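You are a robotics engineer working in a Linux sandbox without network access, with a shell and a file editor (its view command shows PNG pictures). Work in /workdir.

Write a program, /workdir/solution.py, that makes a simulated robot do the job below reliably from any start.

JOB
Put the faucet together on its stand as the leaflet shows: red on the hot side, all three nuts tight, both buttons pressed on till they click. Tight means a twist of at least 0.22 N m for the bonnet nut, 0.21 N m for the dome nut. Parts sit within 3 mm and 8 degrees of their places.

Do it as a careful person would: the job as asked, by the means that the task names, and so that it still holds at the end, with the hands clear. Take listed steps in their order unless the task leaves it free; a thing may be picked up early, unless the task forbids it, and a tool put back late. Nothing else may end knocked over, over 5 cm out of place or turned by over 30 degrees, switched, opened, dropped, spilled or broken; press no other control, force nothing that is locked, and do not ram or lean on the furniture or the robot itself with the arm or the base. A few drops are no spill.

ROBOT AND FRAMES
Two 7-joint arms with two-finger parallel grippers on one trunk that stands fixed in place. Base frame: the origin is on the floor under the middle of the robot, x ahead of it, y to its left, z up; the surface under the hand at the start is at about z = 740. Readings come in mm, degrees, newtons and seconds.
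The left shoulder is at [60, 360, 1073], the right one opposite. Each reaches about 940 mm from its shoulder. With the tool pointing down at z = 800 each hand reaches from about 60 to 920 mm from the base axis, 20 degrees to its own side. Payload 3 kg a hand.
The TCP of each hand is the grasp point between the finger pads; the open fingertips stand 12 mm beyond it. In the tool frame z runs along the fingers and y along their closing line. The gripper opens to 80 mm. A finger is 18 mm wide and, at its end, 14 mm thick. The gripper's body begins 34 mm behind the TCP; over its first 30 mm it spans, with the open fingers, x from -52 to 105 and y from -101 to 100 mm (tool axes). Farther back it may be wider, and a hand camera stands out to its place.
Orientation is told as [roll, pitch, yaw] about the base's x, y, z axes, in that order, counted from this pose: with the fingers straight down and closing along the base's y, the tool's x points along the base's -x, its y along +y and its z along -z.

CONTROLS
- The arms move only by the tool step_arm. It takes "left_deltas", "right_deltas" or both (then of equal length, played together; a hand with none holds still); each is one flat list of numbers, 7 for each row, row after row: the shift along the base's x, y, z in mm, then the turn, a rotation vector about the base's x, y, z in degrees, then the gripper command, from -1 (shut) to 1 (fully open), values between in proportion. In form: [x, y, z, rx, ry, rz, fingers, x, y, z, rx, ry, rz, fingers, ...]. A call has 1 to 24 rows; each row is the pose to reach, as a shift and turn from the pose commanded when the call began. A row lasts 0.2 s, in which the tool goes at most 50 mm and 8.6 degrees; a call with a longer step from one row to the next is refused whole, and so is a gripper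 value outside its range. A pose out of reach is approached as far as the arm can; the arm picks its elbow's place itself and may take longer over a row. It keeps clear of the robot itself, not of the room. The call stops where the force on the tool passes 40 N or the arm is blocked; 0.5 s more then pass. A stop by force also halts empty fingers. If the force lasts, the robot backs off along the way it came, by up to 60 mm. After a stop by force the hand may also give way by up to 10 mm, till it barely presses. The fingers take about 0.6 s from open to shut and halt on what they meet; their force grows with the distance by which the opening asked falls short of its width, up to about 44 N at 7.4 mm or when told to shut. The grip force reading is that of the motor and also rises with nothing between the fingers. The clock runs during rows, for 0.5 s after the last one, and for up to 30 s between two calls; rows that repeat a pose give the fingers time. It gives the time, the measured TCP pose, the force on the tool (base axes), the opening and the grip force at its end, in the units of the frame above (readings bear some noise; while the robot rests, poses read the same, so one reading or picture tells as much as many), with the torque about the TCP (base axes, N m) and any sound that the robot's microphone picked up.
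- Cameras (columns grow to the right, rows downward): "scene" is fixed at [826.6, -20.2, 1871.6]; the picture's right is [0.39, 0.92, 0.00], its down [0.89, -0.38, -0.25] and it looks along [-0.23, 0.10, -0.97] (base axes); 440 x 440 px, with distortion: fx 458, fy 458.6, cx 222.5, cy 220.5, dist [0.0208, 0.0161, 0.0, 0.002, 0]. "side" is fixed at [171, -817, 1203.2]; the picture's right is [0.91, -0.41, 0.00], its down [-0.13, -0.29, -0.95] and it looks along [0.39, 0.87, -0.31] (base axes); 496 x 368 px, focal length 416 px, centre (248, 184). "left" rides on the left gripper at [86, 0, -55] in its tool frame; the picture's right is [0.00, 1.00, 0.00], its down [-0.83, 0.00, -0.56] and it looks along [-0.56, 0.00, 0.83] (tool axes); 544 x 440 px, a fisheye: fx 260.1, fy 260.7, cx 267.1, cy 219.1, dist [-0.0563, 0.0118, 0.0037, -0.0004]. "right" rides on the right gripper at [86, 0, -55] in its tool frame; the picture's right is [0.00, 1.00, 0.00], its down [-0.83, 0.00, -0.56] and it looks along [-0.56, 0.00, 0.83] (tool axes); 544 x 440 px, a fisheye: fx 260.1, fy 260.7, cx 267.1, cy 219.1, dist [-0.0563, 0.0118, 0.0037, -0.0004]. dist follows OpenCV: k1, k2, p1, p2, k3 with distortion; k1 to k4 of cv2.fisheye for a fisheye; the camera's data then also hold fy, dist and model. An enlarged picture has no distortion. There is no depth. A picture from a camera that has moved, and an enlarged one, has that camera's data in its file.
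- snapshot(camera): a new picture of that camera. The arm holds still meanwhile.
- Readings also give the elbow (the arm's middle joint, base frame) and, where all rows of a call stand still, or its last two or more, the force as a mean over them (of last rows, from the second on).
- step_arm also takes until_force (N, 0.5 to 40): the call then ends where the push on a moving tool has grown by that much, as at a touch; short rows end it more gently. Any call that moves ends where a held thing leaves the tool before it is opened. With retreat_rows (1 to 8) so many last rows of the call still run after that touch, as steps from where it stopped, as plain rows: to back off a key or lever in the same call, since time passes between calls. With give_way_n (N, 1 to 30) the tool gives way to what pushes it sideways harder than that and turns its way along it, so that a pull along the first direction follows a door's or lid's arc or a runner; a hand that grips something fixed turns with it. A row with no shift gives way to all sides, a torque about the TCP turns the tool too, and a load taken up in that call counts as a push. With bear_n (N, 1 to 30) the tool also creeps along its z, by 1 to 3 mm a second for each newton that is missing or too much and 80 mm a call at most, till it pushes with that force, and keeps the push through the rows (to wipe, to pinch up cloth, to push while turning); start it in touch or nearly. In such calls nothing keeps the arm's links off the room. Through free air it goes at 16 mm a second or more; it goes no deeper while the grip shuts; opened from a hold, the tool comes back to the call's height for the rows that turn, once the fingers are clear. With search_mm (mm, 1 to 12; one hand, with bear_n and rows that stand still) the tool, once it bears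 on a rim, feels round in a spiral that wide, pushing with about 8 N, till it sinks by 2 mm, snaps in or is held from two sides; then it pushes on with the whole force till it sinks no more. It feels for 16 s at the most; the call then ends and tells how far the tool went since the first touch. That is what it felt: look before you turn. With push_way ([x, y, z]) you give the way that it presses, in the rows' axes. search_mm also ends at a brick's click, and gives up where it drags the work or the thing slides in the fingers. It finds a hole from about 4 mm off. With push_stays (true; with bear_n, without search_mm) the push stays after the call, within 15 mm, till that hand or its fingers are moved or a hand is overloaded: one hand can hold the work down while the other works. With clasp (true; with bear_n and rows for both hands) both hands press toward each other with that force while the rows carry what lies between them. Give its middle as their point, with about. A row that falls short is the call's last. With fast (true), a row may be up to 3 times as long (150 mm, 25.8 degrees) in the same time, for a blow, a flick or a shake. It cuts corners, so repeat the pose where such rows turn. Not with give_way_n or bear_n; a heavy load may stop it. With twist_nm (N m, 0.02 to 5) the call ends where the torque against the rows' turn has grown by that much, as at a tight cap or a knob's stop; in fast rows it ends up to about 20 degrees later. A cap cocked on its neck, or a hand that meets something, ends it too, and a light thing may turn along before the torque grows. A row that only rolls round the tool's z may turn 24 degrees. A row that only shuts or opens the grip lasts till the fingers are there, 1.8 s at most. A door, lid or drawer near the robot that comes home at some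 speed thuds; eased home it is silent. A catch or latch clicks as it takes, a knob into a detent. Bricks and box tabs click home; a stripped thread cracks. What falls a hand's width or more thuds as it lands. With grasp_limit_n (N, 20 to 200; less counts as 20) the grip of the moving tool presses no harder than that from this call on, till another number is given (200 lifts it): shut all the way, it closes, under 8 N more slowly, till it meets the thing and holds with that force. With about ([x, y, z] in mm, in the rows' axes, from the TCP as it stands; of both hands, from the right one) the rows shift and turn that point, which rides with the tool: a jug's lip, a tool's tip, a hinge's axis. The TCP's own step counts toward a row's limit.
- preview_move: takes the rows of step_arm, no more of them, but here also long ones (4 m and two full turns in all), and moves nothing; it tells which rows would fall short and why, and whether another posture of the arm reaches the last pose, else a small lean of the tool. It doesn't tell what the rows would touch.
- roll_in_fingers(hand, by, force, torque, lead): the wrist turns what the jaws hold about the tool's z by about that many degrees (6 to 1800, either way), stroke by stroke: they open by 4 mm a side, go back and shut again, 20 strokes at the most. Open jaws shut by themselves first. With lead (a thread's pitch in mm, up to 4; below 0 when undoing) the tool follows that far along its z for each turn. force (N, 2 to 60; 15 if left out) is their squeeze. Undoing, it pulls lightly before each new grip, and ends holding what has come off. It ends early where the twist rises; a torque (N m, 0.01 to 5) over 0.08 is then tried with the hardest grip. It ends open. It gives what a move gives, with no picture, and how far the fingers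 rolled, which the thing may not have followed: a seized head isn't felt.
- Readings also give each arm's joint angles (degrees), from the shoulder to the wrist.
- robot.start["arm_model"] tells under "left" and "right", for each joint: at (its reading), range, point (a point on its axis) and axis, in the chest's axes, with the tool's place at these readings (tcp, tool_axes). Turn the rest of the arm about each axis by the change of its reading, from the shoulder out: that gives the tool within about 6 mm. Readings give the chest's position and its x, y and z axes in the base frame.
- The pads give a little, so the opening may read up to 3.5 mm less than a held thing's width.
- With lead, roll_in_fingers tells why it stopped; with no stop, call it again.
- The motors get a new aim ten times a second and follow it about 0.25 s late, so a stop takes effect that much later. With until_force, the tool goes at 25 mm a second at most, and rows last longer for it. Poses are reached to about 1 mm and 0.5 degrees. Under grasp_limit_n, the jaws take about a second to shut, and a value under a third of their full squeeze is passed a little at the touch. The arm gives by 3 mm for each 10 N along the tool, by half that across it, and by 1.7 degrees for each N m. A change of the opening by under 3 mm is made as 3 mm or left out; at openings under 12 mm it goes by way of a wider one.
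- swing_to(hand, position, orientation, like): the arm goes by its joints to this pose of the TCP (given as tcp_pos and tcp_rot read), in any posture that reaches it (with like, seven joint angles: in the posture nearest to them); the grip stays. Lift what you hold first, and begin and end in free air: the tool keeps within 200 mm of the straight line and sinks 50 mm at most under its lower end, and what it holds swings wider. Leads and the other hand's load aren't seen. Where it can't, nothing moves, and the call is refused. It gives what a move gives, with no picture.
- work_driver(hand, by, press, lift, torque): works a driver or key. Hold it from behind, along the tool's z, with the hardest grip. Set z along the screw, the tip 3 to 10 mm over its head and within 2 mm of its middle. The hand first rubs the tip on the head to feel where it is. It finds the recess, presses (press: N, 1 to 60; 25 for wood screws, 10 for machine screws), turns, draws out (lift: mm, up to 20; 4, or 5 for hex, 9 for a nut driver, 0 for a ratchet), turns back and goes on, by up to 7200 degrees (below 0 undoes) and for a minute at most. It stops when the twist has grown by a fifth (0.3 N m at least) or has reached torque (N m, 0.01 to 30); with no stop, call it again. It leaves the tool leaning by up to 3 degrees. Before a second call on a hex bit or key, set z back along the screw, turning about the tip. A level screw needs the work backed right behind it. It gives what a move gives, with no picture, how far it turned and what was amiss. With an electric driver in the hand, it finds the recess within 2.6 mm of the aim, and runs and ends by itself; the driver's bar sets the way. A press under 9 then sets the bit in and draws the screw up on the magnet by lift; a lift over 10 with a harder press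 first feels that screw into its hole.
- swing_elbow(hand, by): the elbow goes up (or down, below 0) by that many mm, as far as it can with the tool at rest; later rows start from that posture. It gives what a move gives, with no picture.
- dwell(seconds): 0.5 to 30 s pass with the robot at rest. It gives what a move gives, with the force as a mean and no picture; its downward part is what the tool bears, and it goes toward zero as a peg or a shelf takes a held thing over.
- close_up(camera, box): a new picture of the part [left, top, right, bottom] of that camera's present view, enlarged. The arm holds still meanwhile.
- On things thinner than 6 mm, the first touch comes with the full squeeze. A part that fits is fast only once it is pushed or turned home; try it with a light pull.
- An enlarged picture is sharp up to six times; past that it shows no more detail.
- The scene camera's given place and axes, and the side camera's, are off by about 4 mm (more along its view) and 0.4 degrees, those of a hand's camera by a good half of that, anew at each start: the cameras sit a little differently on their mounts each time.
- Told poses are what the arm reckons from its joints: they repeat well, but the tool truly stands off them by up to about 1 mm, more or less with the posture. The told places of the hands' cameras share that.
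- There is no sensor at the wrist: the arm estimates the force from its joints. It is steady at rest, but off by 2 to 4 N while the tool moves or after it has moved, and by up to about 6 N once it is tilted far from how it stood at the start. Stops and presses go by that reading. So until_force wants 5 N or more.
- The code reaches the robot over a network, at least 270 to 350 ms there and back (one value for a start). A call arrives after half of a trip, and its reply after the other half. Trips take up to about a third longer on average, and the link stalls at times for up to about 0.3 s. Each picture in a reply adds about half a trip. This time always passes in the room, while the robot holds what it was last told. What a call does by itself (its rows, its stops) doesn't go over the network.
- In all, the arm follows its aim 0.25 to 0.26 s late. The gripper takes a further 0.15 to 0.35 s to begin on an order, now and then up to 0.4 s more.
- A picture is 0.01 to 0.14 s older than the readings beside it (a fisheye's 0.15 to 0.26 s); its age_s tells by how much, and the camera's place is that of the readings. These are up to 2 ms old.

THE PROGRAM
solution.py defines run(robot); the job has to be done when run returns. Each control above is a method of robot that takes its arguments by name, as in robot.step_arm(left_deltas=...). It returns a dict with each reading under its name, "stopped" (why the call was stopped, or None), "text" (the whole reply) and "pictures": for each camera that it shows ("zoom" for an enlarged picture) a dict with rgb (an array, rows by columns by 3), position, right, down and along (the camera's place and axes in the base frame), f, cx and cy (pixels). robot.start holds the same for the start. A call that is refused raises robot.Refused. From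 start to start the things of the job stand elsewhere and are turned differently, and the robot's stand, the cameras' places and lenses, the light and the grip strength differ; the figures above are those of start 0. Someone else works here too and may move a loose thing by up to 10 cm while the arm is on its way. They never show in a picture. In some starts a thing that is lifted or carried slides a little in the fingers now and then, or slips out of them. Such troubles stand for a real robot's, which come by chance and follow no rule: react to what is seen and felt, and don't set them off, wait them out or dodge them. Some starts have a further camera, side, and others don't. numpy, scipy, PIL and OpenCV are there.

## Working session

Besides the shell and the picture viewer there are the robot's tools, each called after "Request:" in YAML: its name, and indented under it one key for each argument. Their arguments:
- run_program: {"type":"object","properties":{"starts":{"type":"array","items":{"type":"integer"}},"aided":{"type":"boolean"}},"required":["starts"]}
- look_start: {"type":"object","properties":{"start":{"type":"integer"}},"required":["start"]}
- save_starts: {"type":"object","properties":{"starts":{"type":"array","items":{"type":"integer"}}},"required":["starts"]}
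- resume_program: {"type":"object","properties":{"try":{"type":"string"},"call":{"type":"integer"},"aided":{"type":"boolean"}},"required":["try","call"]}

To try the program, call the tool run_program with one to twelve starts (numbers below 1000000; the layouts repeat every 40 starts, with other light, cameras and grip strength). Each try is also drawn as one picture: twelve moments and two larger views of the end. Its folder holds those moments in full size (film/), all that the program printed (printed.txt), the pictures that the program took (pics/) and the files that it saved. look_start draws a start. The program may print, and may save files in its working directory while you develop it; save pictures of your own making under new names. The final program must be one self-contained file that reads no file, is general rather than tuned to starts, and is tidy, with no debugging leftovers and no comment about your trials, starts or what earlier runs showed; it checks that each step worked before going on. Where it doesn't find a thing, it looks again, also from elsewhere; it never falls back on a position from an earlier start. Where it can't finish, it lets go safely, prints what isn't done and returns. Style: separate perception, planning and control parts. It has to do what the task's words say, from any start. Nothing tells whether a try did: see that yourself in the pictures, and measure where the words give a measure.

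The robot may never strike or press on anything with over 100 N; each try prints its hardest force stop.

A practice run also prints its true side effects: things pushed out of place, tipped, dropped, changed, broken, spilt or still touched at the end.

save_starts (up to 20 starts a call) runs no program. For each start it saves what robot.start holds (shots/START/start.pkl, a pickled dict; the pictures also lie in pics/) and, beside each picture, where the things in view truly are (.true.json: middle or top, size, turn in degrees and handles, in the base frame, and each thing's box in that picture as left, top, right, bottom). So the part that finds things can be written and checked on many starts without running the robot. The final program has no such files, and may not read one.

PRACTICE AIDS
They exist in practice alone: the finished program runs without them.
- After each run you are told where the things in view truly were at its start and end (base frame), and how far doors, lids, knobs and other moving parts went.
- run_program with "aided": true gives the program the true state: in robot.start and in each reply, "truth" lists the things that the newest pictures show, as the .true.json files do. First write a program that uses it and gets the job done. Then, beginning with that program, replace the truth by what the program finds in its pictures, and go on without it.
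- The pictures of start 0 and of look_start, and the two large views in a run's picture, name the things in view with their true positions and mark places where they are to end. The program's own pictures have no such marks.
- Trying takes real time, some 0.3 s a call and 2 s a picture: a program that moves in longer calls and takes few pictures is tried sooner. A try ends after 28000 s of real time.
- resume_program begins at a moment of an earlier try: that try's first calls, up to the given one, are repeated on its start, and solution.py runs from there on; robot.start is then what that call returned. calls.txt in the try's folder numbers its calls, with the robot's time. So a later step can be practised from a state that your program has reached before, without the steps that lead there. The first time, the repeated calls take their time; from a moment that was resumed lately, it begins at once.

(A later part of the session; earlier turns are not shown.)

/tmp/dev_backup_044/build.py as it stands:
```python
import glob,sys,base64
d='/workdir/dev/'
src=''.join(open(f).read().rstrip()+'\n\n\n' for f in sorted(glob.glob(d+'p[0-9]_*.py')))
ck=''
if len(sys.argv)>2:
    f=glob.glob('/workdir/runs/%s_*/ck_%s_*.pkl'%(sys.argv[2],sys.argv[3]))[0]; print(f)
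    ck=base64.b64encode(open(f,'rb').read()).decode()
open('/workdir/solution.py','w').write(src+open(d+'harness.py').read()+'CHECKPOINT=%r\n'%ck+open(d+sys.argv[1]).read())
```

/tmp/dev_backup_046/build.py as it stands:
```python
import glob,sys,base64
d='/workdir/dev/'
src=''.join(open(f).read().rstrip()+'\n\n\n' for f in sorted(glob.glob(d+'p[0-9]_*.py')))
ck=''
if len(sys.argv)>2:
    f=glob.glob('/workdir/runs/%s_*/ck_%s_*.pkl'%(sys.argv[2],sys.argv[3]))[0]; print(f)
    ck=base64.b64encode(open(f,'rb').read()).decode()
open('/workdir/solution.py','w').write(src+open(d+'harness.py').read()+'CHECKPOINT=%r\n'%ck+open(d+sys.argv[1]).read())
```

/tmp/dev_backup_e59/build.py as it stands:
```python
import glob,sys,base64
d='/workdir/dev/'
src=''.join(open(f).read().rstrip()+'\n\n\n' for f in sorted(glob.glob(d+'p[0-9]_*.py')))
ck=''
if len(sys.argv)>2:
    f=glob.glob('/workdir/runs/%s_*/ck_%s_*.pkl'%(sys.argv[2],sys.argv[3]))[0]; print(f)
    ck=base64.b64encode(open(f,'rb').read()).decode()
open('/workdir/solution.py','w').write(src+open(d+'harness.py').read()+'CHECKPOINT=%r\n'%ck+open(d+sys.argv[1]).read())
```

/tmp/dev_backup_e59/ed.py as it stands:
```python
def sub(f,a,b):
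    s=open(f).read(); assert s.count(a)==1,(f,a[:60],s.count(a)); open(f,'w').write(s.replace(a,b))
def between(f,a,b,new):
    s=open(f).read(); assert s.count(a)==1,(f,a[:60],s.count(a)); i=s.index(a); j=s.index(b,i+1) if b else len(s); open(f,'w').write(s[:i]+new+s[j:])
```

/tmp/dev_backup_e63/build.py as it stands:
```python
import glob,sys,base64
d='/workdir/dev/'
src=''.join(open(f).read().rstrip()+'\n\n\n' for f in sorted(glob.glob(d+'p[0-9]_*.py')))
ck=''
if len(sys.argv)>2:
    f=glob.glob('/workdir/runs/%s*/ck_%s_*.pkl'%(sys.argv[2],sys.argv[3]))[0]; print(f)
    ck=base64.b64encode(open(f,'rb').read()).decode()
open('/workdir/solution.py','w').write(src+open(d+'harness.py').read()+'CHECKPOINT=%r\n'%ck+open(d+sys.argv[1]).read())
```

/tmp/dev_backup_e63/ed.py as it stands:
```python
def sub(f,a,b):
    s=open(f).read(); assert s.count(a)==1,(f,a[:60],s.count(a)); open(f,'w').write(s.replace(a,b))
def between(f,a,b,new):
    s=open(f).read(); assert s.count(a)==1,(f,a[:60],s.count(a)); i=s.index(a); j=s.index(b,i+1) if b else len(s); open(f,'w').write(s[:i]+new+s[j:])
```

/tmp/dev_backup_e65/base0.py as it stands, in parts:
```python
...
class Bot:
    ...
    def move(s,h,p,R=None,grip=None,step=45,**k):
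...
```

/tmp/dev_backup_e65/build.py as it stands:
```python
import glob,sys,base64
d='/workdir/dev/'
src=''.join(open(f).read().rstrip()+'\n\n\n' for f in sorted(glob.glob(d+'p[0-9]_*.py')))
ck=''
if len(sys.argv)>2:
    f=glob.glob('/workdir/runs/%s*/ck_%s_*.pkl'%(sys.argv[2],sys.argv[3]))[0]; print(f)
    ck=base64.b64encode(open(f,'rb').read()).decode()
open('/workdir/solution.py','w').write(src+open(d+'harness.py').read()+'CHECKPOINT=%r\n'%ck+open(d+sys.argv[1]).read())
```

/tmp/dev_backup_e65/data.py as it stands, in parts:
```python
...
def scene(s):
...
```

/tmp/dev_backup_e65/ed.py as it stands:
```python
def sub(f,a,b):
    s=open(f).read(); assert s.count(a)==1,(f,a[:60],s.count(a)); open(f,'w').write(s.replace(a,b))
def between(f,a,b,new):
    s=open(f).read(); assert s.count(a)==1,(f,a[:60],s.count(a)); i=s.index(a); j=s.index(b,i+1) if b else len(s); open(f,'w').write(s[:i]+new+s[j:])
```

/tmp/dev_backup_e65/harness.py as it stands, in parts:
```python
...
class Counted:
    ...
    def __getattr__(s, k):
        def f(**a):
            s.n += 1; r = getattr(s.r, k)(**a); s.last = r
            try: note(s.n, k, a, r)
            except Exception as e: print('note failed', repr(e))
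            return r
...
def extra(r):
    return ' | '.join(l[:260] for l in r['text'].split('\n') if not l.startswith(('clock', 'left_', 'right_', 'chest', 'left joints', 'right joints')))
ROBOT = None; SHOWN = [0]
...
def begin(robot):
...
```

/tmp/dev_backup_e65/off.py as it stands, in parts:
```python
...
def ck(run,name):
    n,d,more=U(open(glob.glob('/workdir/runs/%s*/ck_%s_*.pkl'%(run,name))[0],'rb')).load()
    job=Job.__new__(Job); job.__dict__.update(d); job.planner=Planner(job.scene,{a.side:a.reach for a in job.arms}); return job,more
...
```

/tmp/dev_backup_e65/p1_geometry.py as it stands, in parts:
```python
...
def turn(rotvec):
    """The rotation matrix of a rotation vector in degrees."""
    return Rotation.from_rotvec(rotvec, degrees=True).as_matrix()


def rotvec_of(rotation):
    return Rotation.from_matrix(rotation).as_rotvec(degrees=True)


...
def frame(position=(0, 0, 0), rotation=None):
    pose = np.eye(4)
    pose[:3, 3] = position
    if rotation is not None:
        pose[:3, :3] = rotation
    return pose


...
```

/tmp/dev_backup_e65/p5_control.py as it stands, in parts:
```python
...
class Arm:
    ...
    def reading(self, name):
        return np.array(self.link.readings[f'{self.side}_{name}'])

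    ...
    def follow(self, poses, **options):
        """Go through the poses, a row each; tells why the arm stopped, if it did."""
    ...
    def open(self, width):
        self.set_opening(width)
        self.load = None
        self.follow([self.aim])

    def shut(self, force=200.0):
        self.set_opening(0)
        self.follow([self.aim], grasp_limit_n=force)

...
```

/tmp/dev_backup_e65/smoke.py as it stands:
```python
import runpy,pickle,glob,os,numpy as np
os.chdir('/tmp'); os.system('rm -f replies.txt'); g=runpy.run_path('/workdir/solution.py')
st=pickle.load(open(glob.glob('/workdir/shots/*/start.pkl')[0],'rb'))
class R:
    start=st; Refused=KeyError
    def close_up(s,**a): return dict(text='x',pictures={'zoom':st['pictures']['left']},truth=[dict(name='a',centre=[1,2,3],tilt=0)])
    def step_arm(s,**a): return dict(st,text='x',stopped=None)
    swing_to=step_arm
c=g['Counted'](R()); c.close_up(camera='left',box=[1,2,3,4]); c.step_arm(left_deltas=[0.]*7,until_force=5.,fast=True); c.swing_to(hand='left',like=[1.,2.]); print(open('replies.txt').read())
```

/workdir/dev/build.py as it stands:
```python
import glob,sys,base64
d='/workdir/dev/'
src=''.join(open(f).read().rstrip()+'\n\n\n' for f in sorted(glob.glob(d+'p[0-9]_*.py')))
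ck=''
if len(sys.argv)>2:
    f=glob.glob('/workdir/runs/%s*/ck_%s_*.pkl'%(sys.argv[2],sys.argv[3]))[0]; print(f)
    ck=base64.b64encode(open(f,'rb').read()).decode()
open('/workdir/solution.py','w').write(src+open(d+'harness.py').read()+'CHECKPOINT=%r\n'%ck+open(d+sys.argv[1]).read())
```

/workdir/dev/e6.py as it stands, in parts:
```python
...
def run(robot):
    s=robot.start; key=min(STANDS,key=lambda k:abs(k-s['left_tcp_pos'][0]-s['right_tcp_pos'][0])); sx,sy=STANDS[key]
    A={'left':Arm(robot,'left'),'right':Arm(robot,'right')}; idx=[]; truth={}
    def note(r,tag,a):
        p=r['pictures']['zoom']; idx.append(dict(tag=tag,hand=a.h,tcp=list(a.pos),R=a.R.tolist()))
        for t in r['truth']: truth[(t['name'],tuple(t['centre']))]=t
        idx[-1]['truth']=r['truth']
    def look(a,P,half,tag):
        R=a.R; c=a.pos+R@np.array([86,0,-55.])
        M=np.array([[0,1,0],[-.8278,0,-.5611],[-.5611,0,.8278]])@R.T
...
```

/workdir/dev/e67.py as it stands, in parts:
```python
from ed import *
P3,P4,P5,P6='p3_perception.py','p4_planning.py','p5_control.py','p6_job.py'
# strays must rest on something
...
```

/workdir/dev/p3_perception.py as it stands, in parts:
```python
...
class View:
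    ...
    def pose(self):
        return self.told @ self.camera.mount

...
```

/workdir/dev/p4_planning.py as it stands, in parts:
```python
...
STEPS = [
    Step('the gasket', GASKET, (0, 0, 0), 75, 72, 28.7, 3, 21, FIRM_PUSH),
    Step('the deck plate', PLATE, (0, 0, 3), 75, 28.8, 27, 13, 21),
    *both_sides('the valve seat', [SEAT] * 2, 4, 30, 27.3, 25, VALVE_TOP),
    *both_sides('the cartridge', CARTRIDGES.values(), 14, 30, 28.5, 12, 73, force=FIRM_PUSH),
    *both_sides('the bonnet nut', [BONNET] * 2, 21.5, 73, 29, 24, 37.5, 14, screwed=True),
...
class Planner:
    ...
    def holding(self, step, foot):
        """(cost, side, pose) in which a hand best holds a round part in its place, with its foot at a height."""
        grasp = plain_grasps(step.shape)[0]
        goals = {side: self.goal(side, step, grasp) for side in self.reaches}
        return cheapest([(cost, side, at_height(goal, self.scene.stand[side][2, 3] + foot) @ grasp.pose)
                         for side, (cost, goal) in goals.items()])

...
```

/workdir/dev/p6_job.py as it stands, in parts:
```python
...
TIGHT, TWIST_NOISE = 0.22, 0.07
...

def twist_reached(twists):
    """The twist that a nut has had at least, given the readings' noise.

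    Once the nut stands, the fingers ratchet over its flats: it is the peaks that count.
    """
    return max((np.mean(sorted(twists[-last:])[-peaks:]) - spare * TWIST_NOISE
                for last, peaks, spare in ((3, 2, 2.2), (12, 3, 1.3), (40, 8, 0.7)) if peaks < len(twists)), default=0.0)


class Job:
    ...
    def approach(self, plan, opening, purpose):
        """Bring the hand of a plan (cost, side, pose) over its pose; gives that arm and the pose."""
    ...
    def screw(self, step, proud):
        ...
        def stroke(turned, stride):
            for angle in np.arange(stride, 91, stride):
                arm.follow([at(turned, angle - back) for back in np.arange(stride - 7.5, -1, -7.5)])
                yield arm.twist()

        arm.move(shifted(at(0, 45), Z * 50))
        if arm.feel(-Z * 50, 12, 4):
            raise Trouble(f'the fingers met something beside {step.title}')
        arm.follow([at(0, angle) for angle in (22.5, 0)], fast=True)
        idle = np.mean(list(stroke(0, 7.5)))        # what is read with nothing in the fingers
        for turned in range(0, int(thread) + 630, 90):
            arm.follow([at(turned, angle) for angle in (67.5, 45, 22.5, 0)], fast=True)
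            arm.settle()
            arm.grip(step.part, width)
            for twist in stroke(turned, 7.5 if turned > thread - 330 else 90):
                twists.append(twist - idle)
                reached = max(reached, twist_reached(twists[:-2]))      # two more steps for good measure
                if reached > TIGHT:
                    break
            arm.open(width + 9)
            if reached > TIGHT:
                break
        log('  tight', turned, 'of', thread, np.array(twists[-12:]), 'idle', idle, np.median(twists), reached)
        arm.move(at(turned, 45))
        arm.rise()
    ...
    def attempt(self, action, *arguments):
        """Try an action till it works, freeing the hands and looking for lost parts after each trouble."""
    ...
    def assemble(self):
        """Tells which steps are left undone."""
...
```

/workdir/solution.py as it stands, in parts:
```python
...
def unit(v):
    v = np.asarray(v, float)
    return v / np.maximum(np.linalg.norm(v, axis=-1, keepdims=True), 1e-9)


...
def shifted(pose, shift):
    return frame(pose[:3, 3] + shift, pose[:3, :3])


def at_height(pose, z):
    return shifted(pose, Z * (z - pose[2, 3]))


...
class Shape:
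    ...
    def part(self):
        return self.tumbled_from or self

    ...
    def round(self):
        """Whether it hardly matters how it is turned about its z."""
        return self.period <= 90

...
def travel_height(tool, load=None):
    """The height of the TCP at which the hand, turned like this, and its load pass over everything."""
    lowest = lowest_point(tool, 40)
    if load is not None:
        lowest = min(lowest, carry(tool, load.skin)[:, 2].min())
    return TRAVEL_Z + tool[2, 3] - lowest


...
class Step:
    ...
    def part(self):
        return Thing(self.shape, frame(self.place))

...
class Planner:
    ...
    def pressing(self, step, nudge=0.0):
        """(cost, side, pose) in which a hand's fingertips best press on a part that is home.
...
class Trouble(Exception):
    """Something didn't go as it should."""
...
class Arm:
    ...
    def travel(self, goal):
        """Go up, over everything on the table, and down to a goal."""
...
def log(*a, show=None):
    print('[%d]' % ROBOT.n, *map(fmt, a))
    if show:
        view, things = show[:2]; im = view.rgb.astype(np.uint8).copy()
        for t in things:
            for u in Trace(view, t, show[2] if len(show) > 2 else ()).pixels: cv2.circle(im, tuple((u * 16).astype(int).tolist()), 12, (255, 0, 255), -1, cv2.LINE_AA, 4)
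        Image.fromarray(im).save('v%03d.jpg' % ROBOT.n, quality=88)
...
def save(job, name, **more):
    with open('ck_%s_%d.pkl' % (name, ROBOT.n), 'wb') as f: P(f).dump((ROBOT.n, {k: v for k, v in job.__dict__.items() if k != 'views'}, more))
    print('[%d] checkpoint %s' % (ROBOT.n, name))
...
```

```bash
cd /workdir/runs; for d in 054_start* 047_start* 046_start1[0168]; do echo "$d grip $(grep -a gripped $d/printed.txt | awk '{print $4}' | sort -n | sed -n 3p)"; grep -a " tight " $d/printed.txt | cut -c1-200; done | head -64; sed -n '/roll_in_fingers/p' 026*/printed.txt 02[5-9]*/calls.txt 03*/calls.txt 2>/dev/null | cut -c1-300 | head
```

```text
054_start12 grip 23.7
054_start14 grip 43.9
[499]   tight 1170 of 1248.01 [ 0.24  0.04  0.16  0.29 -0.03  0.09  0.35  0.06 -0.21  0.47  0.15 -0.06] idle 0.02 -0.06 0.28
[628]   tight 1080 of 1295.99 [ 0.03 -0.04 -0.11 -0.15 -0.03 -0.    0.16  0.21  0.36  0.42  0.29  0.08] idle -0.01 -0.01 0.24
[903]   tight 2250 of 2280.00 [ 0.01  0.19  0.21  0.05 -0.05  0.22  0.35  0.1  -0.04  0.37  0.12 -0.03] idle -0.05 -0.05 0.22
054_start15 grip 38.7
[466]   tight 1080 of 1152.00 [-0.03 -0.09 -0.03 -0.08  0.02  0.02  0.1   0.16  0.45  0.38  0.18  0.22] idle 0.01 -0.07 0.26
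[632]   tight 1080 of 1200.00 [-0.02 -0.1   0.08 -0.05  0.04  0.02  0.19  0.3   0.18  0.46  0.54  0.38] idle -0.05 -0.04 0.22
[864]   tight 2160 of 2184.00 [ 0.03 -0.02 -0.08 -0.02 -0.1  -0.02  0.02  0.36  0.32  0.28  0.02 -0.02] idle -0.04 -0.08 0.23
054_start17 grip 25.6
[619]   tight 1080 of 1128.00 [-0.07  0.07  0.22  0.17  0.31  0.28  0.34  0.24  0.27  0.39  0.26  0.08] idle -0.07 0.02 0.25
[815]   tight 1170 of 1079.99 [ 0.27  0.14 -0.07  0.13 -0.08 -0.06  0.41  0.11 -0.01  0.35  0.14 -0.1 ] idle 0.07 -0.09 0.25
[1170]   tight 2700 of 2160.00 [ 0.04 -0.11  0.09  0.01  0.02 -0.07  0.1   0.07 -0.04 -0.12  0.14  0.08] idle 0.10 -0.08 0.13
054_start19 grip 31.7
[474]   tight 1080 of 1080.00 [ 0.   -0.02  0.1   0.06 -0.04  0.19  0.15  0.24  0.34  0.38  0.13  0.33] idle -0.09 0.08 0.23
[635]   tight 1080 of 960.00 [0.03 0.04 0.06 0.01 0.05 0.29 0.34 0.26 0.17 0.45 0.23 0.03] idle -0.01 0.00 0.27
[934]   tight 2340 of 2112.00 [-0.02  0.37  0.17  0.08  0.07  0.1   0.09  0.05 -0.17  0.33  0.18  0.1 ] idle 0.01 -0.06 0.22
054_start41 grip 36.9
054_start42 grip 23.7
[484]   tight 1350 of 1152.00 [0.31 0.13 0.09 0.22 0.3  0.06 0.22 0.25 0.08 0.37 0.16 0.02] idle 0.06 0.02 0.24
[668]   tight 1260 of 1128.00 [0.26 0.14 0.07 0.24 0.2  0.29 0.26 0.1  0.14 0.25 0.13 0.1 ] idle -0.06 -0.01 0.22
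[955]   tight 2340 of 2232.00 [0.24 0.2  0.06 0.09 0.3  0.19 0.21 0.1  0.23 0.25 0.2  0.18] idle -0.11 0.02 0.22
054_start43 grip 38.6
[542]   tight 1080 of 1176.00 [-0.08 -0.05 -0.04  0.03 -0.09 -0.    0.04  0.21  0.46  0.3   0.05  0.41] idle -0.05 -0.01 0.23
[687]   tight 1080 of 1128.00 [-0.14 -0.12 -0.08 -0.08 -0.03 -0.01  0.07  0.29  0.28  0.4   0.2  -0.05] idle 0.07 -0.12 0.23
[934]   tight 2250 of 2280.00 [ 0.27  0.3   0.24  0.09  0.1   0.25  0.3   0.18  0.05  0.43  0.19 -0.07] idle -0.05 -0.02 0.25
054_start47 grip 40.6
[493]   tight 1080 of 1152.00 [-0.07  0.04  0.05  0.03 -0.01 -0.02  0.15  0.22  0.3   0.47  0.37  0.26] idle -0.02 -0.05 0.24
[642]   tight 1080 of 1176.00 [-0.01  0.03  0.02  0.1   0.1   0.05  0.13  0.26  0.32  0.44  0.5   0.35] idle 0.03 -0.01 0.25
[904]   tight 2250 of 2184.00 [ 0.23  0.17  0.12 -0.01  0.24  0.28  0.16  0.1   0.4   0.26  0.06  0.08] idle -0.04 -0.02 0.23
047_start15 grip 
047_start16 grip 
047_start19 grip 
046_start10 grip 22.6
[477]   tight 1155.00 of 1056.00 [-0.05 -0.07  0.2   0.15  0.12 -0.14  0.22  0.21  0.01  0.35  0.17  0.03] -0.08 0.11
[687]   tight 1462.50 of 1224.00 [ 0.3   0.01 -0.22  0.2   0.06 -0.19  0.19 -0.09 -0.15  0.31  0.11 -0.06] -0.06 0.13
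[1022]   tight 2212.50 of 2136.00 [-0.12 -0.05 -0.02  0.01 -0.1   0.22  0.21  0.09  0.1   0.21  0.05  0.03] -0.10 0.09
046_start11 grip 30.7
[530]   tight 1267.50 of 1128.00 [ 0.09  0.04  0.    0.23  0.12 -0.08  0.26  0.12 -0.09  0.28  0.14 -0.14] -0.05 0.13
[653]   tight 1110.00 of 1200.00 [-0.15 -0.19 -0.13 -0.15 -0.13 -0.04  0.15 -0.04  0.13  0.26  0.22 -0.01] -0.17 0.08
[920]   tight 2197.50 of 2136.00 [-0.14 -0.24 -0.21 -0.22 -0.01  0.08 -0.   -0.1   0.17  0.15  0.05 -0.07] -0.21 0.08
046_start16 grip 34.5
[500]   tight 1095.00 of 1104.00 [0.07 0.09 0.15 0.03 0.06 0.07 0.1  0.21 0.32 0.52 0.39 0.13] -0.02 0.08
[661]   tight 1125.00 of 1224.00 [-0.1  -0.07 -0.11 -0.02  0.03  0.02 -0.07  0.12  0.37  0.2  -0.17  0.28] -0.09 0.07
[909]   tight 2257.50 of 2136.00 [0.33 0.11 0.09 0.07 0.25 0.06 0.04 0.05 0.24 0.34 0.19 0.15] -0.00 0.09
046_start18 grip 43.5
[455]   tight 1102.50 of 1176.00 [-0.22 -0.13 -0.13 -0.1  -0.2  -0.11 -0.09 -0.07  0.3   0.48  0.43  0.17] -0.13 0.06
[593]   tight 1095.00 of 1128.00 [-0.08 -0.14 -0.1  -0.04 -0.13 -0.1  -0.11 -0.09  0.25  0.42  0.72  0.51] -0.09 0.06
[817]   tight 2182.50 of 2232.00 [-0.1  -0.06  0.01 -0.02 -0.08 -0.05 -0.12 -0.    0.15  0.39  0.18  0.13] -0.12 0.07
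236 381.9 s roll_in_fingers
238 393.4 s roll_in_fingers
```

```bash
cd /workdir/runs; ls 054_start42/ck*; tail -2 054_start42/calls.txt; tail -2 054_start42/replies.txt | cut -c1-100; tail -2 054_start17/calls.txt; tail -1 054_start17/replies.txt | cut -c1-100; grep -a -c refused 054_start17/printed.txt 054_start42/printed.txt; head -3 054_start42/calls.txt; grep -a "Trouble" 054_start17/printed.txt 054_start42/printed.txt | cut -c1-150
```

```text
054_start42/ck_step10_965.pkl
054_start42/ck_step11_1028.pkl
054_start42/ck_step12_1071.pkl
054_start42/ck_step13_1103.pkl
054_start42/ck_step14_1141.pkl
054_start42/ck_step15_1175.pkl
054_start42/ck_step16_1208.pkl
054_start42/ck_step17_1264.pkl
054_start42/ck_step1_99.pkl
054_start42/ck_step2_141.pkl
054_start42/ck_step3_175.pkl
054_start42/ck_step4_208.pkl
054_start42/ck_step5_272.pkl
054_start42/ck_step6_307.pkl
054_start42/ck_step7_495.pkl
054_start42/ck_step8_675.pkl
054_start42/ck_step9_744.pkl
1262 2066.4 s step_arm
1263 2070.4 s step_arm
1266 step_arm r rows1 [0.0, 0.1, 0.1, 0.1, 0.0, 0.1, -0.9] {} -> [647.1, -98.9, 909.9] [-0.2, -0.3, 
1267 step_arm r rows12 [-267.2, -421.0, 150.0, 0.0, 0.0, -60.0, -0.9] {} -> [380.7, -519.8, 1060.1] 
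1469 2473.7 s step_arm
1470 2476.9 s step_arm
1471 step_arm l rows12 [-267.1, 420.7, 150.0, 0.0, 0.0, 59.8, -0.9] {} -> [380.2, 519.9, 1059.8] [-0
054_start17/printed.txt:1
054_start42/printed.txt:4
1 1.9 s step_arm
2 4.4 s step_arm
3 4.8 s close_up
054_start17/printed.txt:Trouble: the valve seat is not where it was.
054_start17/printed.txt:Trouble: the fingers met something beside the handle.
054_start17/printed.txt:Trouble: the left arm was stopped: stopped in row 2 (left hand): the held thing left the tool; the commanded pose is now the m
054_start17/printed.txt:Trouble: the bonnet nut is not where it was.
054_start42/printed.txt:Trouble: the trim sleeve is not where it was.
054_start42/printed.txt:Trouble: the lift rod has moved.
```

```bash
cd /workdir/runs; grep -a refused 054_start*/printed.txt | cut -c1-260 | head; grep -a -B6 -A4 "lift rod has moved" 054_start42/printed.txt | cut -c1-200; cd ../dev; python - <<'E'
from ed import *
sub('harness.py',"            s.n += 1; r = getattr(s.r, k)(**a); s.last = r\n","            r = getattr(s.r, k)(**a); s.n += 1; s.last = r\n")
E
```

```text
054_start12/printed.txt:[359]   refused it found no way there; nothing moved
054_start12/printed.txt:[360]   refused it found no way there; nothing moved
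054_start14/printed.txt:[671]   refused it found no way there; nothing moved
054_start14/printed.txt:[672]   refused it found no way there; nothing moved
054_start14/printed.txt:[1254]   refused it found no way there; nothing moved
054_start17/printed.txt:[857]   refused it found no way there; nothing moved
054_start19/printed.txt:[671]   refused it found no way there; nothing moved
054_start19/printed.txt:[672]   refused it found no way there; nothing moved
054_start19/printed.txt:[673]   refused it found no way there; nothing moved
054_start19/printed.txt:[674]   refused it found no way there; nothing moved
[1198]     drive [ 0.35  0.17 -0.12] [ 0.5 -0.7 19.5]
[1199]   released at 66.28 clicks 2
[1206]     drive [ 0.11 -0.24  4.1 ] [-2.3  0.5 10.7]
[1208]   pressed the button on the cold side right 0.20 clicks 2 err [-1.   0.6 -0.5] tilt 0
[1208] checkpoint step16
[1208] pick lift rod@[ 805.9 -290.   752. ] y0.0 t0.0 s0.00 right yaw 53 lean 0 cost 2.55
Trouble: the lift rod has moved.
[1216] TROUBLE 1.67 times; it has an f, cx and cy of its own
[1220] pick lift rod@[ 808.1 -285.4  752. ] y0.0 t3.2 s0.00 right yaw 23 lean 3 cost 2.44
[1229]   gripped 14.10 24.3
[1231]   in hand lift rod@[ 808.7 -287.   752.2] y0.1 t3.0 s0.70 shift [-0.02 -0.06 -0.14] turn 0.00 err [1.8 1.8 0.1] tilt 1
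```

```bash
cd /workdir/runs; grep -a "refused\|unwound" 054_start42/printed.txt 054_start19/printed.txt | cut -c1-220 | head -24; cd ../dev; cat > x45.py <<'E'

def run(robot):
  try:
    job, m = begin(robot); step = STEPS[9]; width = 28
    for a in job.arms: print(a.pose[:3, 3], a.aim[:3, 3]); a.aim = a.commanded = a.pose
    arm, home = job.approach(job.planner.holding(step, 63), width + 9, 'x'); arm.move(home)
    def at(a): return home @ frame(rotation=turn(Z * (a - 45)))
    def series(angles):
        T = []
        for a in angles: arm.follow([at(a)]); T.append((-arm.reading('wrist_torque') @ arm.pose[:3, 2], rotvec_of(arm.pose[:3, :3].T @ arm.aim[:3, :3])[2] / 1.7, arm.opening))
        return np.array(T).T
    angles = np.arange(2, 91, 2.0)
    for k in range(2):
        arm.move(at(0)); dry = series(angles); print('dry', dry.mean(1), dry.std(1))
        arm.move(at(0)); arm.shut(); print('grip', arm.reading('gripper_force')); T = series(angles); print(T[0] - dry[0].mean()); print(T[1] - dry[1].mean()); print(T[2]); arm.open(width + 9)
    arm.move(home)
    for k, tq in enumerate((0.21, 0.26, 0.32, 0.45)):
        r = ROBOT.roll_in_fingers(hand=arm.side, by=60, force=60, torque=tq, lead=1.5); job.link.readings.update(r); arm.aim = arm.commanded = arm.pose
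        print(tq, extra(r)[:700]); arm.open(width + 9); arm.move(home)
  except Exception as e:
        import traceback; print(traceback.format_exc())
  print(' ' * 4000); print('end')
E
python build.py x45.py 054_start42 step10; grep -n "^96[0-6] " ../runs/054_start42/calls.txt;  grep -a "^9[56][0-9] " ../runs/054_start42/replies.txt | cut -c1-40 | tail -16
```

```text
054_start42/printed.txt:[230]   unwound [-147.5   55.   128.7  149.5  -40.9   76.4    8.3] [  2.9 -39.4 -25.6 147.3 -16.8  70.2 -11.7]
054_start42/printed.txt:[703]   refused it found no way there; nothing moved
054_start42/printed.txt:[703]   unwound [ 150.8  -36.3 -112.9   93.9  -28.    79.6 -137.1] [ 150.8  -36.3 -112.9   93.9  -28.    79.6 -137.1]
054_start42/printed.txt:[704]   refused it found no way there; nothing moved
054_start42/printed.txt:[704]   unwound [ 150.8  -36.3 -112.9   93.9  -28.    79.6 -137.1] [ 150.8  -36.3 -112.9   93.9  -28.    79.6 -137.1]
054_start42/printed.txt:[705]   refused it found no way there; nothing moved
054_start42/printed.txt:[705]   unwound [ 150.8  -36.3 -112.9   93.9  -28.    79.6 -137.1] [ 150.8  -36.3 -112.9   93.9  -28.    79.6 -137.1]
054_start42/printed.txt:[706]   refused it found no way there; nothing moved
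054_start42/printed.txt:[706]   unwound [ 150.8  -36.3 -112.9   93.9  -28.    79.6 -137.1] [ 150.8  -36.3 -112.9   93.9  -28.    79.6 -137.1]
054_start42/printed.txt:[737]   unwound [ 148.8  -42.3 -109.3   95.4  -34.3   79.1 -133. ] [  10.7   18.9   14.8   93.9   -0.6   76.  -153.6]
054_start19/printed.txt:[245]   unwound [-145.9   56.9  127.8  149.3  -42.3   77.8    9.7] [  3.1 -39.7 -25.7 147.5 -17.   70.  -11. ]
054_start19/printed.txt:[671]   refused it found no way there; nothing moved
054_start19/printed.txt:[671]   unwound [ 152.   -35.7 -114.6   93.1  -26.6   80.5 -137. ] [ 152.   -35.7 -114.6   93.1  -26.6   80.5 -137. ]
054_start19/printed.txt:[672]   refused it found no way there; nothing moved
054_start19/printed.txt:[672]   unwound [ 152.   -35.7 -114.6   93.1  -26.6   80.5 -137. ] [ 152.   -35.7 -114.6   93.1  -26.6   80.5 -137. ]
054_start19/printed.txt:[673]   refused it found no way there; nothing moved
054_start19/printed.txt:[673]   unwound [ 152.   -35.7 -114.6   93.1  -26.6   80.5 -137. ] [ 152.   -35.7 -114.6   93.1  -26.6   80.5 -137. ]
054_start19/printed.txt:[674]   refused it found no way there; nothing moved
054_start19/printed.txt:[674]   unwound [ 152.   -35.7 -114.6   93.1  -26.6   80.5 -137. ] [ 152.   -35.7 -114.6   93.1  -26.6   80.5 -137. ]
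054_start19/printed.txt:[695]   unwound [ 150.4  -41.7 -111.3   94.1  -32.5   80.1 -134.2] [  10.4   19.8   15.2   92.4   -0.5   77.7 -153.9]
/workdir/runs/054_start42/ck_step10_965.pkl
960:960 1595.0 s step_arm
961:961 1596.3 s step_arm
962:962 1600.0 s step_arm
963:963 1600.3 s close_up
964:964 1600.9 s close_up
965:965 1602.8 s step_arm
966:966 1603.3 s close_up
954 step_arm r rows1 [0.0, 0.0, 0.0, 0.0
955 step_arm r rows1 [0.0, 0.0, 0.0, 0.0
956 step_arm r rows4 [0.0, 0.0, 0.0, -0.
957 step_arm r rows3 [-0.2, 0.0, 42.3, 0
958 step_arm r rows3 [0.2, -0.4, 48.3, -
959 step_arm r rows4 [0.3, 0.5, -57.9, 0
960 step_arm r rows7 [-0.3, -0.7, -10.2,
961 step_arm r rows7 [-0.1, 0.0, -10.0, 
962 step_arm r rows2 [-0.1, 0.0, -1.7, 0
963 step_arm r rows1 [-0.1, 0.0, -0.7, 0
964 step_arm r rows1 [0.5, 0.3, 5.1, 0.0
965 step_arm r rows2 [0.0, 0.0, 27.0, 0.
966 step_arm r rows11 [45.1, -463.7, -0.
967 close_up r
968 close_up r
969 step_arm r rows4 [-1.2, 0.5, -122.2,
```

Request:
resume_program:
  try: "054_start42"
  call: 961
  aided: true

```text
start 42: the program ran to its end; ended at 1873 s after 203 calls; force stops 1, the hardest at 40 N; side effects: none; picture: runs/056_start42/film.png
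truly, at the start (base frame, mm): deck gasket middle [662.0, 230.0, 759.0], turned -103.0 degrees; deck plate middle [457.0, 115.0, 747.0], turned -105.0 degrees; valve seat middle [631.0, 62.0, 745.0], turned 39.0 degrees; red cartridge middle [696.0, 95.0, 770.0], turned 44.0 degrees; trim sleeve middle [823.0, -388.0, 755.0], turned 76.0 degrees; faucet handle middle [579.0, -272.0, 752.0], turned -112.0 degrees; valve seat middle [436.0, -37.0, 745.0], turned -73.0 degrees; blue cartridge middle [711.0, 20.0, 770.0], turned -24.0 degrees; trim sleeve middle [669.0, -563.0, 755.0], turned -35.0 degrees; faucet handle middle [479.0, -308.0, 752.0], turned 157.0 degrees; faucet spout middle [460.0, -180.0, 753.0], turned 134.0 degrees; lift rod middle [803.0, -289.0, 810.0], turned -90.0 degrees; bonnet nut middle [515.0, -59.0, 748.0], turned -51.0 degrees; red index button middle [831.0, -105.0, 745.0], turned -48.0 degrees; bonnet nut middle [388.0, 179.0, 748.0], turned 55.0 degrees; blue index button middle [615.0, -482.0, 745.0], turned -90.0 degrees
truly, at the end (base frame, mm): deck gasket middle [629.0, -100.0, 791.0], turned -90.0 degrees; deck plate middle [629.0, -100.0, 800.0], turned -90.0 degrees; valve seat middle [624.0, -151.0, 799.0], turned 69.0 degrees; red cartridge middle [625.0, -49.0, 833.0], turned 28.0 degrees; trim sleeve middle [823.0, -388.0, 755.0], turned 76.0 degrees; faucet handle middle [579.0, -272.0, 752.0], turned -112.0 degrees; valve seat middle [624.0, -49.0, 799.0], turned -106.0 degrees; blue cartridge middle [625.0, -151.0, 833.0], turned -43.0 degrees; trim sleeve middle [669.0, -563.0, 755.0], turned -35.0 degrees; faucet handle middle [479.0, -308.0, 752.0], turned 157.0 degrees; faucet spout middle [582.0, -98.0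, 839.0], turned -92.0 degrees; lift rod middle [803.0, -289.0, 810.0], turned -90.0 degrees; bonnet nut middle [625.0, -49.0, 820.0], turned -130.0 degrees; red index button middle [432.0, 1.0, 745.0], turned 42.0 degrees; bonnet nut middle [625.0, -151.0, 820.0], turned 33.0 degrees; blue index button middle [615.0, -482.0, 745.0], turned -90.0 degrees
                                                                                                                                                                                                                                                                                                                                                                                                                                                                                                                                                                                                                                                                                                                                                                                                                                                                                                                                                                                                                                                                                                                                                                                                                                                                                                                                                                                                                                                                                                                                                                                                                                                                                                                                                                                                                                                                                                                                                                                                                                                                                                                           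                                                                                                                                                                                                                                                                                                                                                                                                                                                                    
end
```

```bash
cd /workdir/runs; ls | tail -3; grep -a -v "^ *$" 056_start42/printed.txt | cut -c1-420 | head -60
```

```text
054_start47
055_start17
056_start42
[ 380.1  519.7 1059.4] [ 380.  520. 1060.]
[624.9 -99.5 910.3] [625.3 -99.4 910. ]
dry [-0.03  0.02 36.9 ] [0.06 0.08 0.  ]
grip 24.6
[ 0.22  0.11  0.2   0.21  0.05  0.12  0.05  0.14  0.02  0.29  0.35  0.39  0.5   0.36  0.09  0.2   0.07  0.14 -0.04  0.17  0.05  0.07  0.23  0.18  0.4   0.34  0.13  0.2   0.32  0.21  0.24  0.25  0.07
  0.08  0.22  0.17  0.18  0.02  0.2   0.22  0.25  0.22  0.16  0.23  0.25]
[ 0.22  0.1   0.1   0.16  0.1   0.1  -0.01 -0.07 -0.07  0.05  0.16  0.22  0.1   0.28  0.1   0.22  0.1   0.16  0.16  0.16 -0.01 -0.19  0.05  0.1   0.28  0.34  0.16  0.16  0.1   0.22  0.1   0.1   0.16
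  0.1   0.16  0.1   0.16 -0.01 -0.01  0.1   0.1   0.1   0.22 -0.01  0.16]
[27.4 27.4 27.4 27.4 27.4 27.4 27.4 27.  27.  27.  27.  27.  27.4 27.4 27.4 27.4 27.4 27.4 27.4 27.4 27.4 27.4 27.  27.  27.  27.  27.  27.4 27.4 27.4 27.4 27.4 27.4 27.4 27.4 27.4 27.4 27.  27.
 27.  27.  27.  27.4 27.4 27.4]
dry [-0.06 -0.04 37.2 ] [0.06 0.06 0.  ]
grip 24.0
[ 0.22  0.29  0.13  0.26  0.17  0.19  0.19  0.03  0.04  0.03  0.14  0.25  0.29  0.32  0.27  0.22  0.18  0.28  0.12 -0.02  0.03  0.06  0.04  0.12  0.24  0.46  0.22  0.18  0.24  0.13  0.1   0.24  0.23
  0.21  0.19  0.12  0.16  0.21  0.16 -0.02  0.34  0.25  0.32  0.17  0.22]
[ 0.35  0.23  0.23  0.29  0.23  0.11  0.11  0.05 -0.01  0.17  0.29  0.35  0.35  0.35  0.35  0.29  0.29  0.23  0.23  0.17  0.17 -0.01  0.17  0.23  0.35  0.47  0.29  0.29  0.23  0.29  0.23  0.29  0.23
  0.17  0.17  0.23  0.29  0.11  0.17  0.17  0.23  0.23  0.35  0.29  0.23]
[27.4 27.4 27.4 27.4 27.4 27.4 27.4 27.  27.  27.  27.  27.  27.4 27.4 27.4 27.4 27.4 27.4 27.4 27.4 27.4 27.4 27.  27.  27.  27.  27.  27.4 27.4 27.4 27.4 27.4 27.4 27.4 27.4 27.4 27.4 27.4 27.
 27.  27.  27.  27.  27.4 27.4]
0.21 stops so far: 1, the hardest at 40 N | fingers rolled: 2.0 | strokes: 2 | stopped: the twist at the wrist rose to the torque asked for
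0.26 stops so far: 1, the hardest at 40 N | fingers rolled: 2.0 | strokes: 2 | stopped: the twist at the wrist rose to the torque asked for
0.32 stops so far: 1, the hardest at 40 N | fingers rolled: 1.0 | strokes: 2 | stopped: the twist at the wrist rose to the torque asked for
0.45 stops so far: 1, the hardest at 40 N | fingers rolled: 60.0 | strokes: 1
end
```

```bash
cd /workdir/dev; export OMP_NUM_THREADS=1; cat > e68.py <<'E'
from ed import *
P6='p6_job.py'
sub(P6,'''def twist_reached(twists):
    """The twist that a nut has had at least, given the readings' noise.

    Once the nut stands, the fingers ratchet over its flats: it is the peaks that count.
    """
    return max((np.mean(sorted(twists[-last:])[-peaks:]) - spare * TWIST_NOISE
''','''def twist_reached(twists, idle):
    """The twist that a nut has had at least, from noisy readings and what is read with nothing in the fingers.

    Once the nut stands, the fingers ratchet over its flats: it is the peaks that count.
    """
    return max((np.mean(sorted(twists[-last:])[-peaks:]) - spare * TWIST_NOISE - min(idle, np.median(twists))
''')
sub(P6,"        idle = np.mean(list(stroke(0, 7.5)))        # what is read with nothing in the fingers\n","        idle = np.mean(list(stroke(0, 7.5)))\n")
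sub(P6,"twists.append(twist - idle)","twists.append(twist)")
sub(P6,"twist_reached(twists[:-2]))      # two","twist_reached(twists[:-2], idle))    # two")
E
python e68.py; cat > xdrop.py <<'E'
def run(robot):
    job, m = begin(robot)
    rng = np.random.default_rng(int(robot.start['right_tcp_pos'][0] * 10) + SEED)
    plan = set(rng.choice([1, 2, 3, 4, 5, 6, 7, 9, 10, 11, 12, 13, 14, 15], 3, replace=False).tolist())
    if rng.random() < 0.6: plan.add(16)
    if rng.random() < 0.4: plan.add(0)
    print('inject', sorted(plan))
    original = Job.hover
    def hover(self, arm, step):
        k = STEPS.index(step)
        if k in plan:
            plan.remove(k)
            d = (self.scene.stand[arm.side] @ step.part.pose - arm.aim)[:3, 3] * (X + Y); dist = min(rng.uniform(20, 230), np.linalg.norm(d))
            try: arm.travel(shifted(at_height(arm.aim, travel_height(arm.aim, arm.load)), unit(d) * dist))
            except Shortfall: pass
            load = arm.load; arm.open(arm.opening + 8); arm.shut(); arm.load = load
            log('INJECTED', step.title, arm.pose[:3, 3], 'short of place by', np.linalg.norm(d) - dist); save(self, 'drop%d' % k)
            raise Trouble('injected drop')
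        return original(self, arm, step)
    Job.hover = hover
    try:
        undone = job.assemble()
        try: job.attempt(job.withdraw)
        except Trouble: pass
        print(' ' * 4000); print('UNDONE', [s.title for s in undone][:2], 'clock', job.link.readings['clock'])
    except Exception as e:
        import traceback; print(traceback.format_exc()); print(' ' * 4000); print('CRASH', repr(e)[:200])
SEED = 0
E
python build.py xdrop.py; python smoke.py | head -1; python - <<'E'
from off import *
print(twist_reached([],0.0), twist_reached([0.,0.,0.05,0.3,0.4,0.45],0.02))
job,_=ck('054_start42','step9')
for k in (2,4,6,9,10,12,14,16):
    c,side,pose=job.planner.holding(STEPS[k],STEPS[k].caught+3); print(STEPS[k].title,round(c,2),side,pose[:3,3],STEPS[k].leeway)
print(job.planner.pressing(STEPS[8])[:2])
E
python -m pyflakes ../solution.py 2>/dev/null | head
```

```text
1 close_up l
0.0 0.27233333333333326
the valve seat on the hot side 3.05 right [625.12 -48.36 837.3 ] 2.3
the cartridge on the hot side 1.01 right [625.12 -48.36 869.5 ] 15.5
the bonnet nut on the hot side 1.74 left [625.22 -48.19 840.  ] 8.5
the dome nut 1.18 right [625.11 -99.36 881.5 ] 12
the trim sleeve on the hot side 1.09 right [625.12 -48.36 841.  ] 5
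the handle on the hot side 1.01 right [625.12 -48.36 858.  ] 5
the button on the hot side 1.02 right [625.12 -48.36 879.  ] 5
the lift rod 0.99 right [647.11 -99.37 895.  ] 5
(np.float64(0.9745294917798292), 'right')
```

Request:
run_program:
  starts: [12,41,44,45,46,48,49,50,51,53]
  aided: true

```text
start 12: the program ran to its end; ended at 540 s after 335 calls; force stops 0; side effects: none; picture: runs/057_start12/film.png
truly, at the start (base frame, mm): deck gasket middle [705.0, 332.0, 759.0], turned -83.0 degrees; deck plate middle [585.0, 388.0, 747.0], turned 68.0 degrees; valve seat middle [537.0, -76.0, 745.0], turned 75.0 degrees; red cartridge middle [582.0, 15.0, 770.0], turned 47.0 degrees; trim sleeve middle [812.0, 50.0, 755.0], turned 141.0 degrees; faucet handle middle [759.0, -425.0, 752.0], turned -107.0 degrees; valve seat middle [764.0, -30.0, 745.0], turned 150.0 degrees; blue cartridge middle [829.0, 131.0, 770.0], turned 72.0 degrees; trim sleeve middle [613.0, -118.0, 755.0], turned 55.0 degrees; faucet handle middle [920.0, -318.0, 752.0], turned -112.0 degrees; faucet spout middle [483.0, -226.0, 753.0], turned 173.0 degrees; lift rod middle [864.0, -155.0, 810.0], turned -105.0 degrees; bonnet nut middle [503.0, 97.0, 748.0], turned -7.0 degrees; red index button middle [745.0, -321.0, 745.0], turned -51.0 degrees; bonnet nut middle [665.0, 205.0, 748.0], turned 124.0 degrees; blue index button middle [688.0, -298.0, 745.0], turned -127.0 degrees
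truly, at the end (base frame, mm): deck gasket middle [408.0, 189.0, 741.0], turned -91.0 degrees; deck plate middle [585.0, 388.0, 747.0], turned 68.0 degrees; valve seat middle [537.0, -76.0, 745.0], turned 75.0 degrees; red cartridge middle [582.0, 15.0, 770.0], turned 47.0 degrees; trim sleeve middle [812.0, 50.0, 755.0], turned 141.0 degrees; faucet handle middle [759.0, -425.0, 752.0], turned -107.0 degrees; valve seat middle [764.0, -30.0, 745.0], turned 150.0 degrees; blue cartridge middle [829.0, 131.0, 770.0], turned 72.0 degrees; trim sleeve middle [613.0, -118.0, 755.0], turned 55.0 degrees; faucet handle middle [920.0, -318.0, 752.0], turned -112.0 degrees; faucet spout middle [483.0, -226.0, 753.0], turned 173.0 degrees; lift rod middle [864.0, -155.0, 810.0], turned -105.0 degrees; bonnet nut middle [503.0, 97.0, 748.0], turned -7.0 degrees; red index button middle [745.0, -321.0, 745.0], turned -51.0 degrees; bonnet nut middle [665.0, 205.0, 748.0], turned 124.0 degrees; blue index button middle [688.0, -298.0, 745.0], turned -127.0 degrees
                                                                                                                                                                                                                                                                                                                                                                                                                                                                                                                                                                                                                                                                                                                                                                                                                                                                                                                                                                                                                                                                                                                                                                                                                                                                                                                                                                              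                                                                                                                                                                                                                                                                                                                                                                                                                                                                                                                                                                                                                                                                                                                                                                                                                                                                                                                                                                                                                                                                                                                                                          
CRASH ValueError('need at least one array to concatenate')

start 41: the program ran to its end; ended at 2240 s after 1315 calls; force stops 0; side effects: none; picture: runs/057_start41/film.png
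truly, at the start (base frame, mm): deck gasket middle [669.0, 252.0, 759.0], turned -123.0 degrees; deck plate middle [762.0, 22.0, 750.0], turned -167.0 degrees; valve seat middle [777.0, -58.0, 745.0], turned -119.0 degrees; red cartridge middle [480.0, 288.0, 770.0], turned -70.0 degrees; trim sleeve middle [604.0, -243.0, 755.0], turned 99.0 degrees; faucet handle middle [613.0, -321.0, 752.0], turned 115.0 degrees; valve seat middle [432.0, 15.0, 745.0], turned 126.0 degrees; blue cartridge middle [714.0, -55.0, 770.0], turned 140.0 degrees; trim sleeve middle [364.0, -140.0, 755.0], turned 169.0 degrees; faucet handle middle [553.0, -513.0, 752.0], turned -8.0 degrees; faucet spout middle [701.0, -430.0, 753.0], turned 174.0 degrees; lift rod middle [798.0, -267.0, 810.0], turned -62.0 degrees; bonnet nut middle [700.0, 108.0, 748.0], turned -88.0 degrees; red index button middle [904.0, -385.0, 745.0], turned 125.0 degrees; bonnet nut middle [789.0, 109.0, 748.0], turned -171.0 degrees; blue index button middle [536.0, -447.0, 745.0], turned -108.0 degrees
truly, at the end (base frame, mm): deck gasket middle [629.0, -50.0, 791.0], turned -90.0 degrees; deck plate middle [629.0, -50.0, 800.0], turned -90.0 degrees; valve seat middle [625.0, -101.0, 799.0], turned -109.0 degrees; red cartridge middle [626.0, 1.0, 833.0], turned -102.0 degrees; trim sleeve middle [626.0, 2.0, 818.0], turned 96.0 degrees; faucet handle middle [625.0, 1.0, 845.0], turned 150.0 degrees; valve seat middle [625.0, 1.0, 799.0], turned 132.0 degrees; blue cartridge middle [625.0, -101.0, 833.0], turned -35.0 degrees; trim sleeve middle [626.0, -101.0, 818.0], turned -146.0 degrees; faucet handle middle [625.0, -101.0, 845.0], turned 0.0 degrees; faucet spout middle [582.0, -50.0, 839.0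], turned -90.0 degrees; lift rod middle [649.0, -49.0, 836.0], turned -52.0 degrees; bonnet nut middle [625.0, 1.0, 820.0], turned -105.0 degrees; red index button middle [626.0, 1.0, 864.0], turned -115.0 degrees; bonnet nut middle [625.0, -101.0, 820.0], turned 156.0 degrees; blue index button middle [625.0, -101.0, 864.0], turned -79.0 degrees
                                                                                                                                                                                                                                                                                                                                                                                                                                                                                                                                                                                                                                                                                                                                                                                                                                                                                                                                                                                                                                                                                                                                                                                                                                                                                                                                                                                                                                                                                                                                                                                                                                                                                                                                                                                                                                                                                                                                                                                                                                                                                                                                  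                                                                                                                                                                                                                                                                                                                                                                                                                                          
UNDONE [] clock 2239.5

start 44: the program ran to its end; ended at 3017 s after 1623 calls; force stops 1, the hardest at 41 N; side effects: none; picture: runs/057_start44/film.png
truly, at the start (base frame, mm): deck gasket middle [705.0, 248.0, 759.0], turned -102.0 degrees; deck plate middle [818.0, 123.0, 757.0], turned 77.0 degrees; valve seat middle [591.0, 348.0, 745.0], turned -2.0 degrees; red cartridge middle [736.0, -35.0, 770.0], turned 126.0 degrees; trim sleeve middle [909.0, -434.0, 755.0], turned 113.0 degrees; faucet handle middle [679.0, -440.0, 752.0], turned -73.0 degrees; valve seat middle [715.0, 9.0, 745.0], turned -156.0 degrees; blue cartridge middle [496.0, -48.0, 770.0], turned -179.0 degrees; trim sleeve middle [832.0, -402.0, 755.0], turned 61.0 degrees; faucet handle middle [443.0, -184.0, 752.0], turned -3.0 degrees; faucet spout middle [590.0, -425.0, 753.0], turned -83.0 degrees; lift rod middle [688.0, -254.0, 810.0], turned -105.0 degrees; bonnet nut middle [737.0, 108.0, 748.0], turned 75.0 degrees; red index button middle [437.0, -332.0, 745.0], turned -100.0 degrees; bonnet nut middle [542.0, 217.0, 748.0], turned -18.0 degrees; blue index button middle [763.0, -219.0, 745.0], turned 57.0 degrees
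truly, at the end (base frame, mm): deck gasket middle [629.0, -51.0, 791.0], turned -90.0 degrees; deck plate middle [628.0, -51.0, 800.0], turned -90.0 degrees; valve seat middle [625.0, 0.0, 799.0], turned -23.0 degrees; red cartridge middle [625.0, 1.0, 833.0], turned 168.0 degrees; trim sleeve middle [626.0, 1.0, 818.0], turned -97.0 degrees; faucet handle middle [625.0, 2.0, 845.0], turned -15.0 degrees; valve seat middle [625.0, -101.0, 799.0], turned 92.0 degrees; blue cartridge middle [625.0, -101.0, 833.0], turned 161.0 degrees; trim sleeve middle [625.0, -100.0, 818.0], turned 106.0 degrees; faucet handle middle [625.0, -101.0, 845.0], turned -30.0 degrees; faucet spout middle [582.0, -50.0, 839.0], turned -91.0 degrees; lift rod middle [656.0, -222.0, 756.0], turned -103.0 degrees; bonnet nut middle [625.0, -101.0, 819.0], turned 45.0 degrees; red index button middle [625.0, 1.0, 864.0], turned -56.0 degrees; bonnet nut middle [625.0, 1.0, 819.0], turned -50.0 degrees; blue index button middle [625.0, -101.0, 864.0], turned 57.0 degrees
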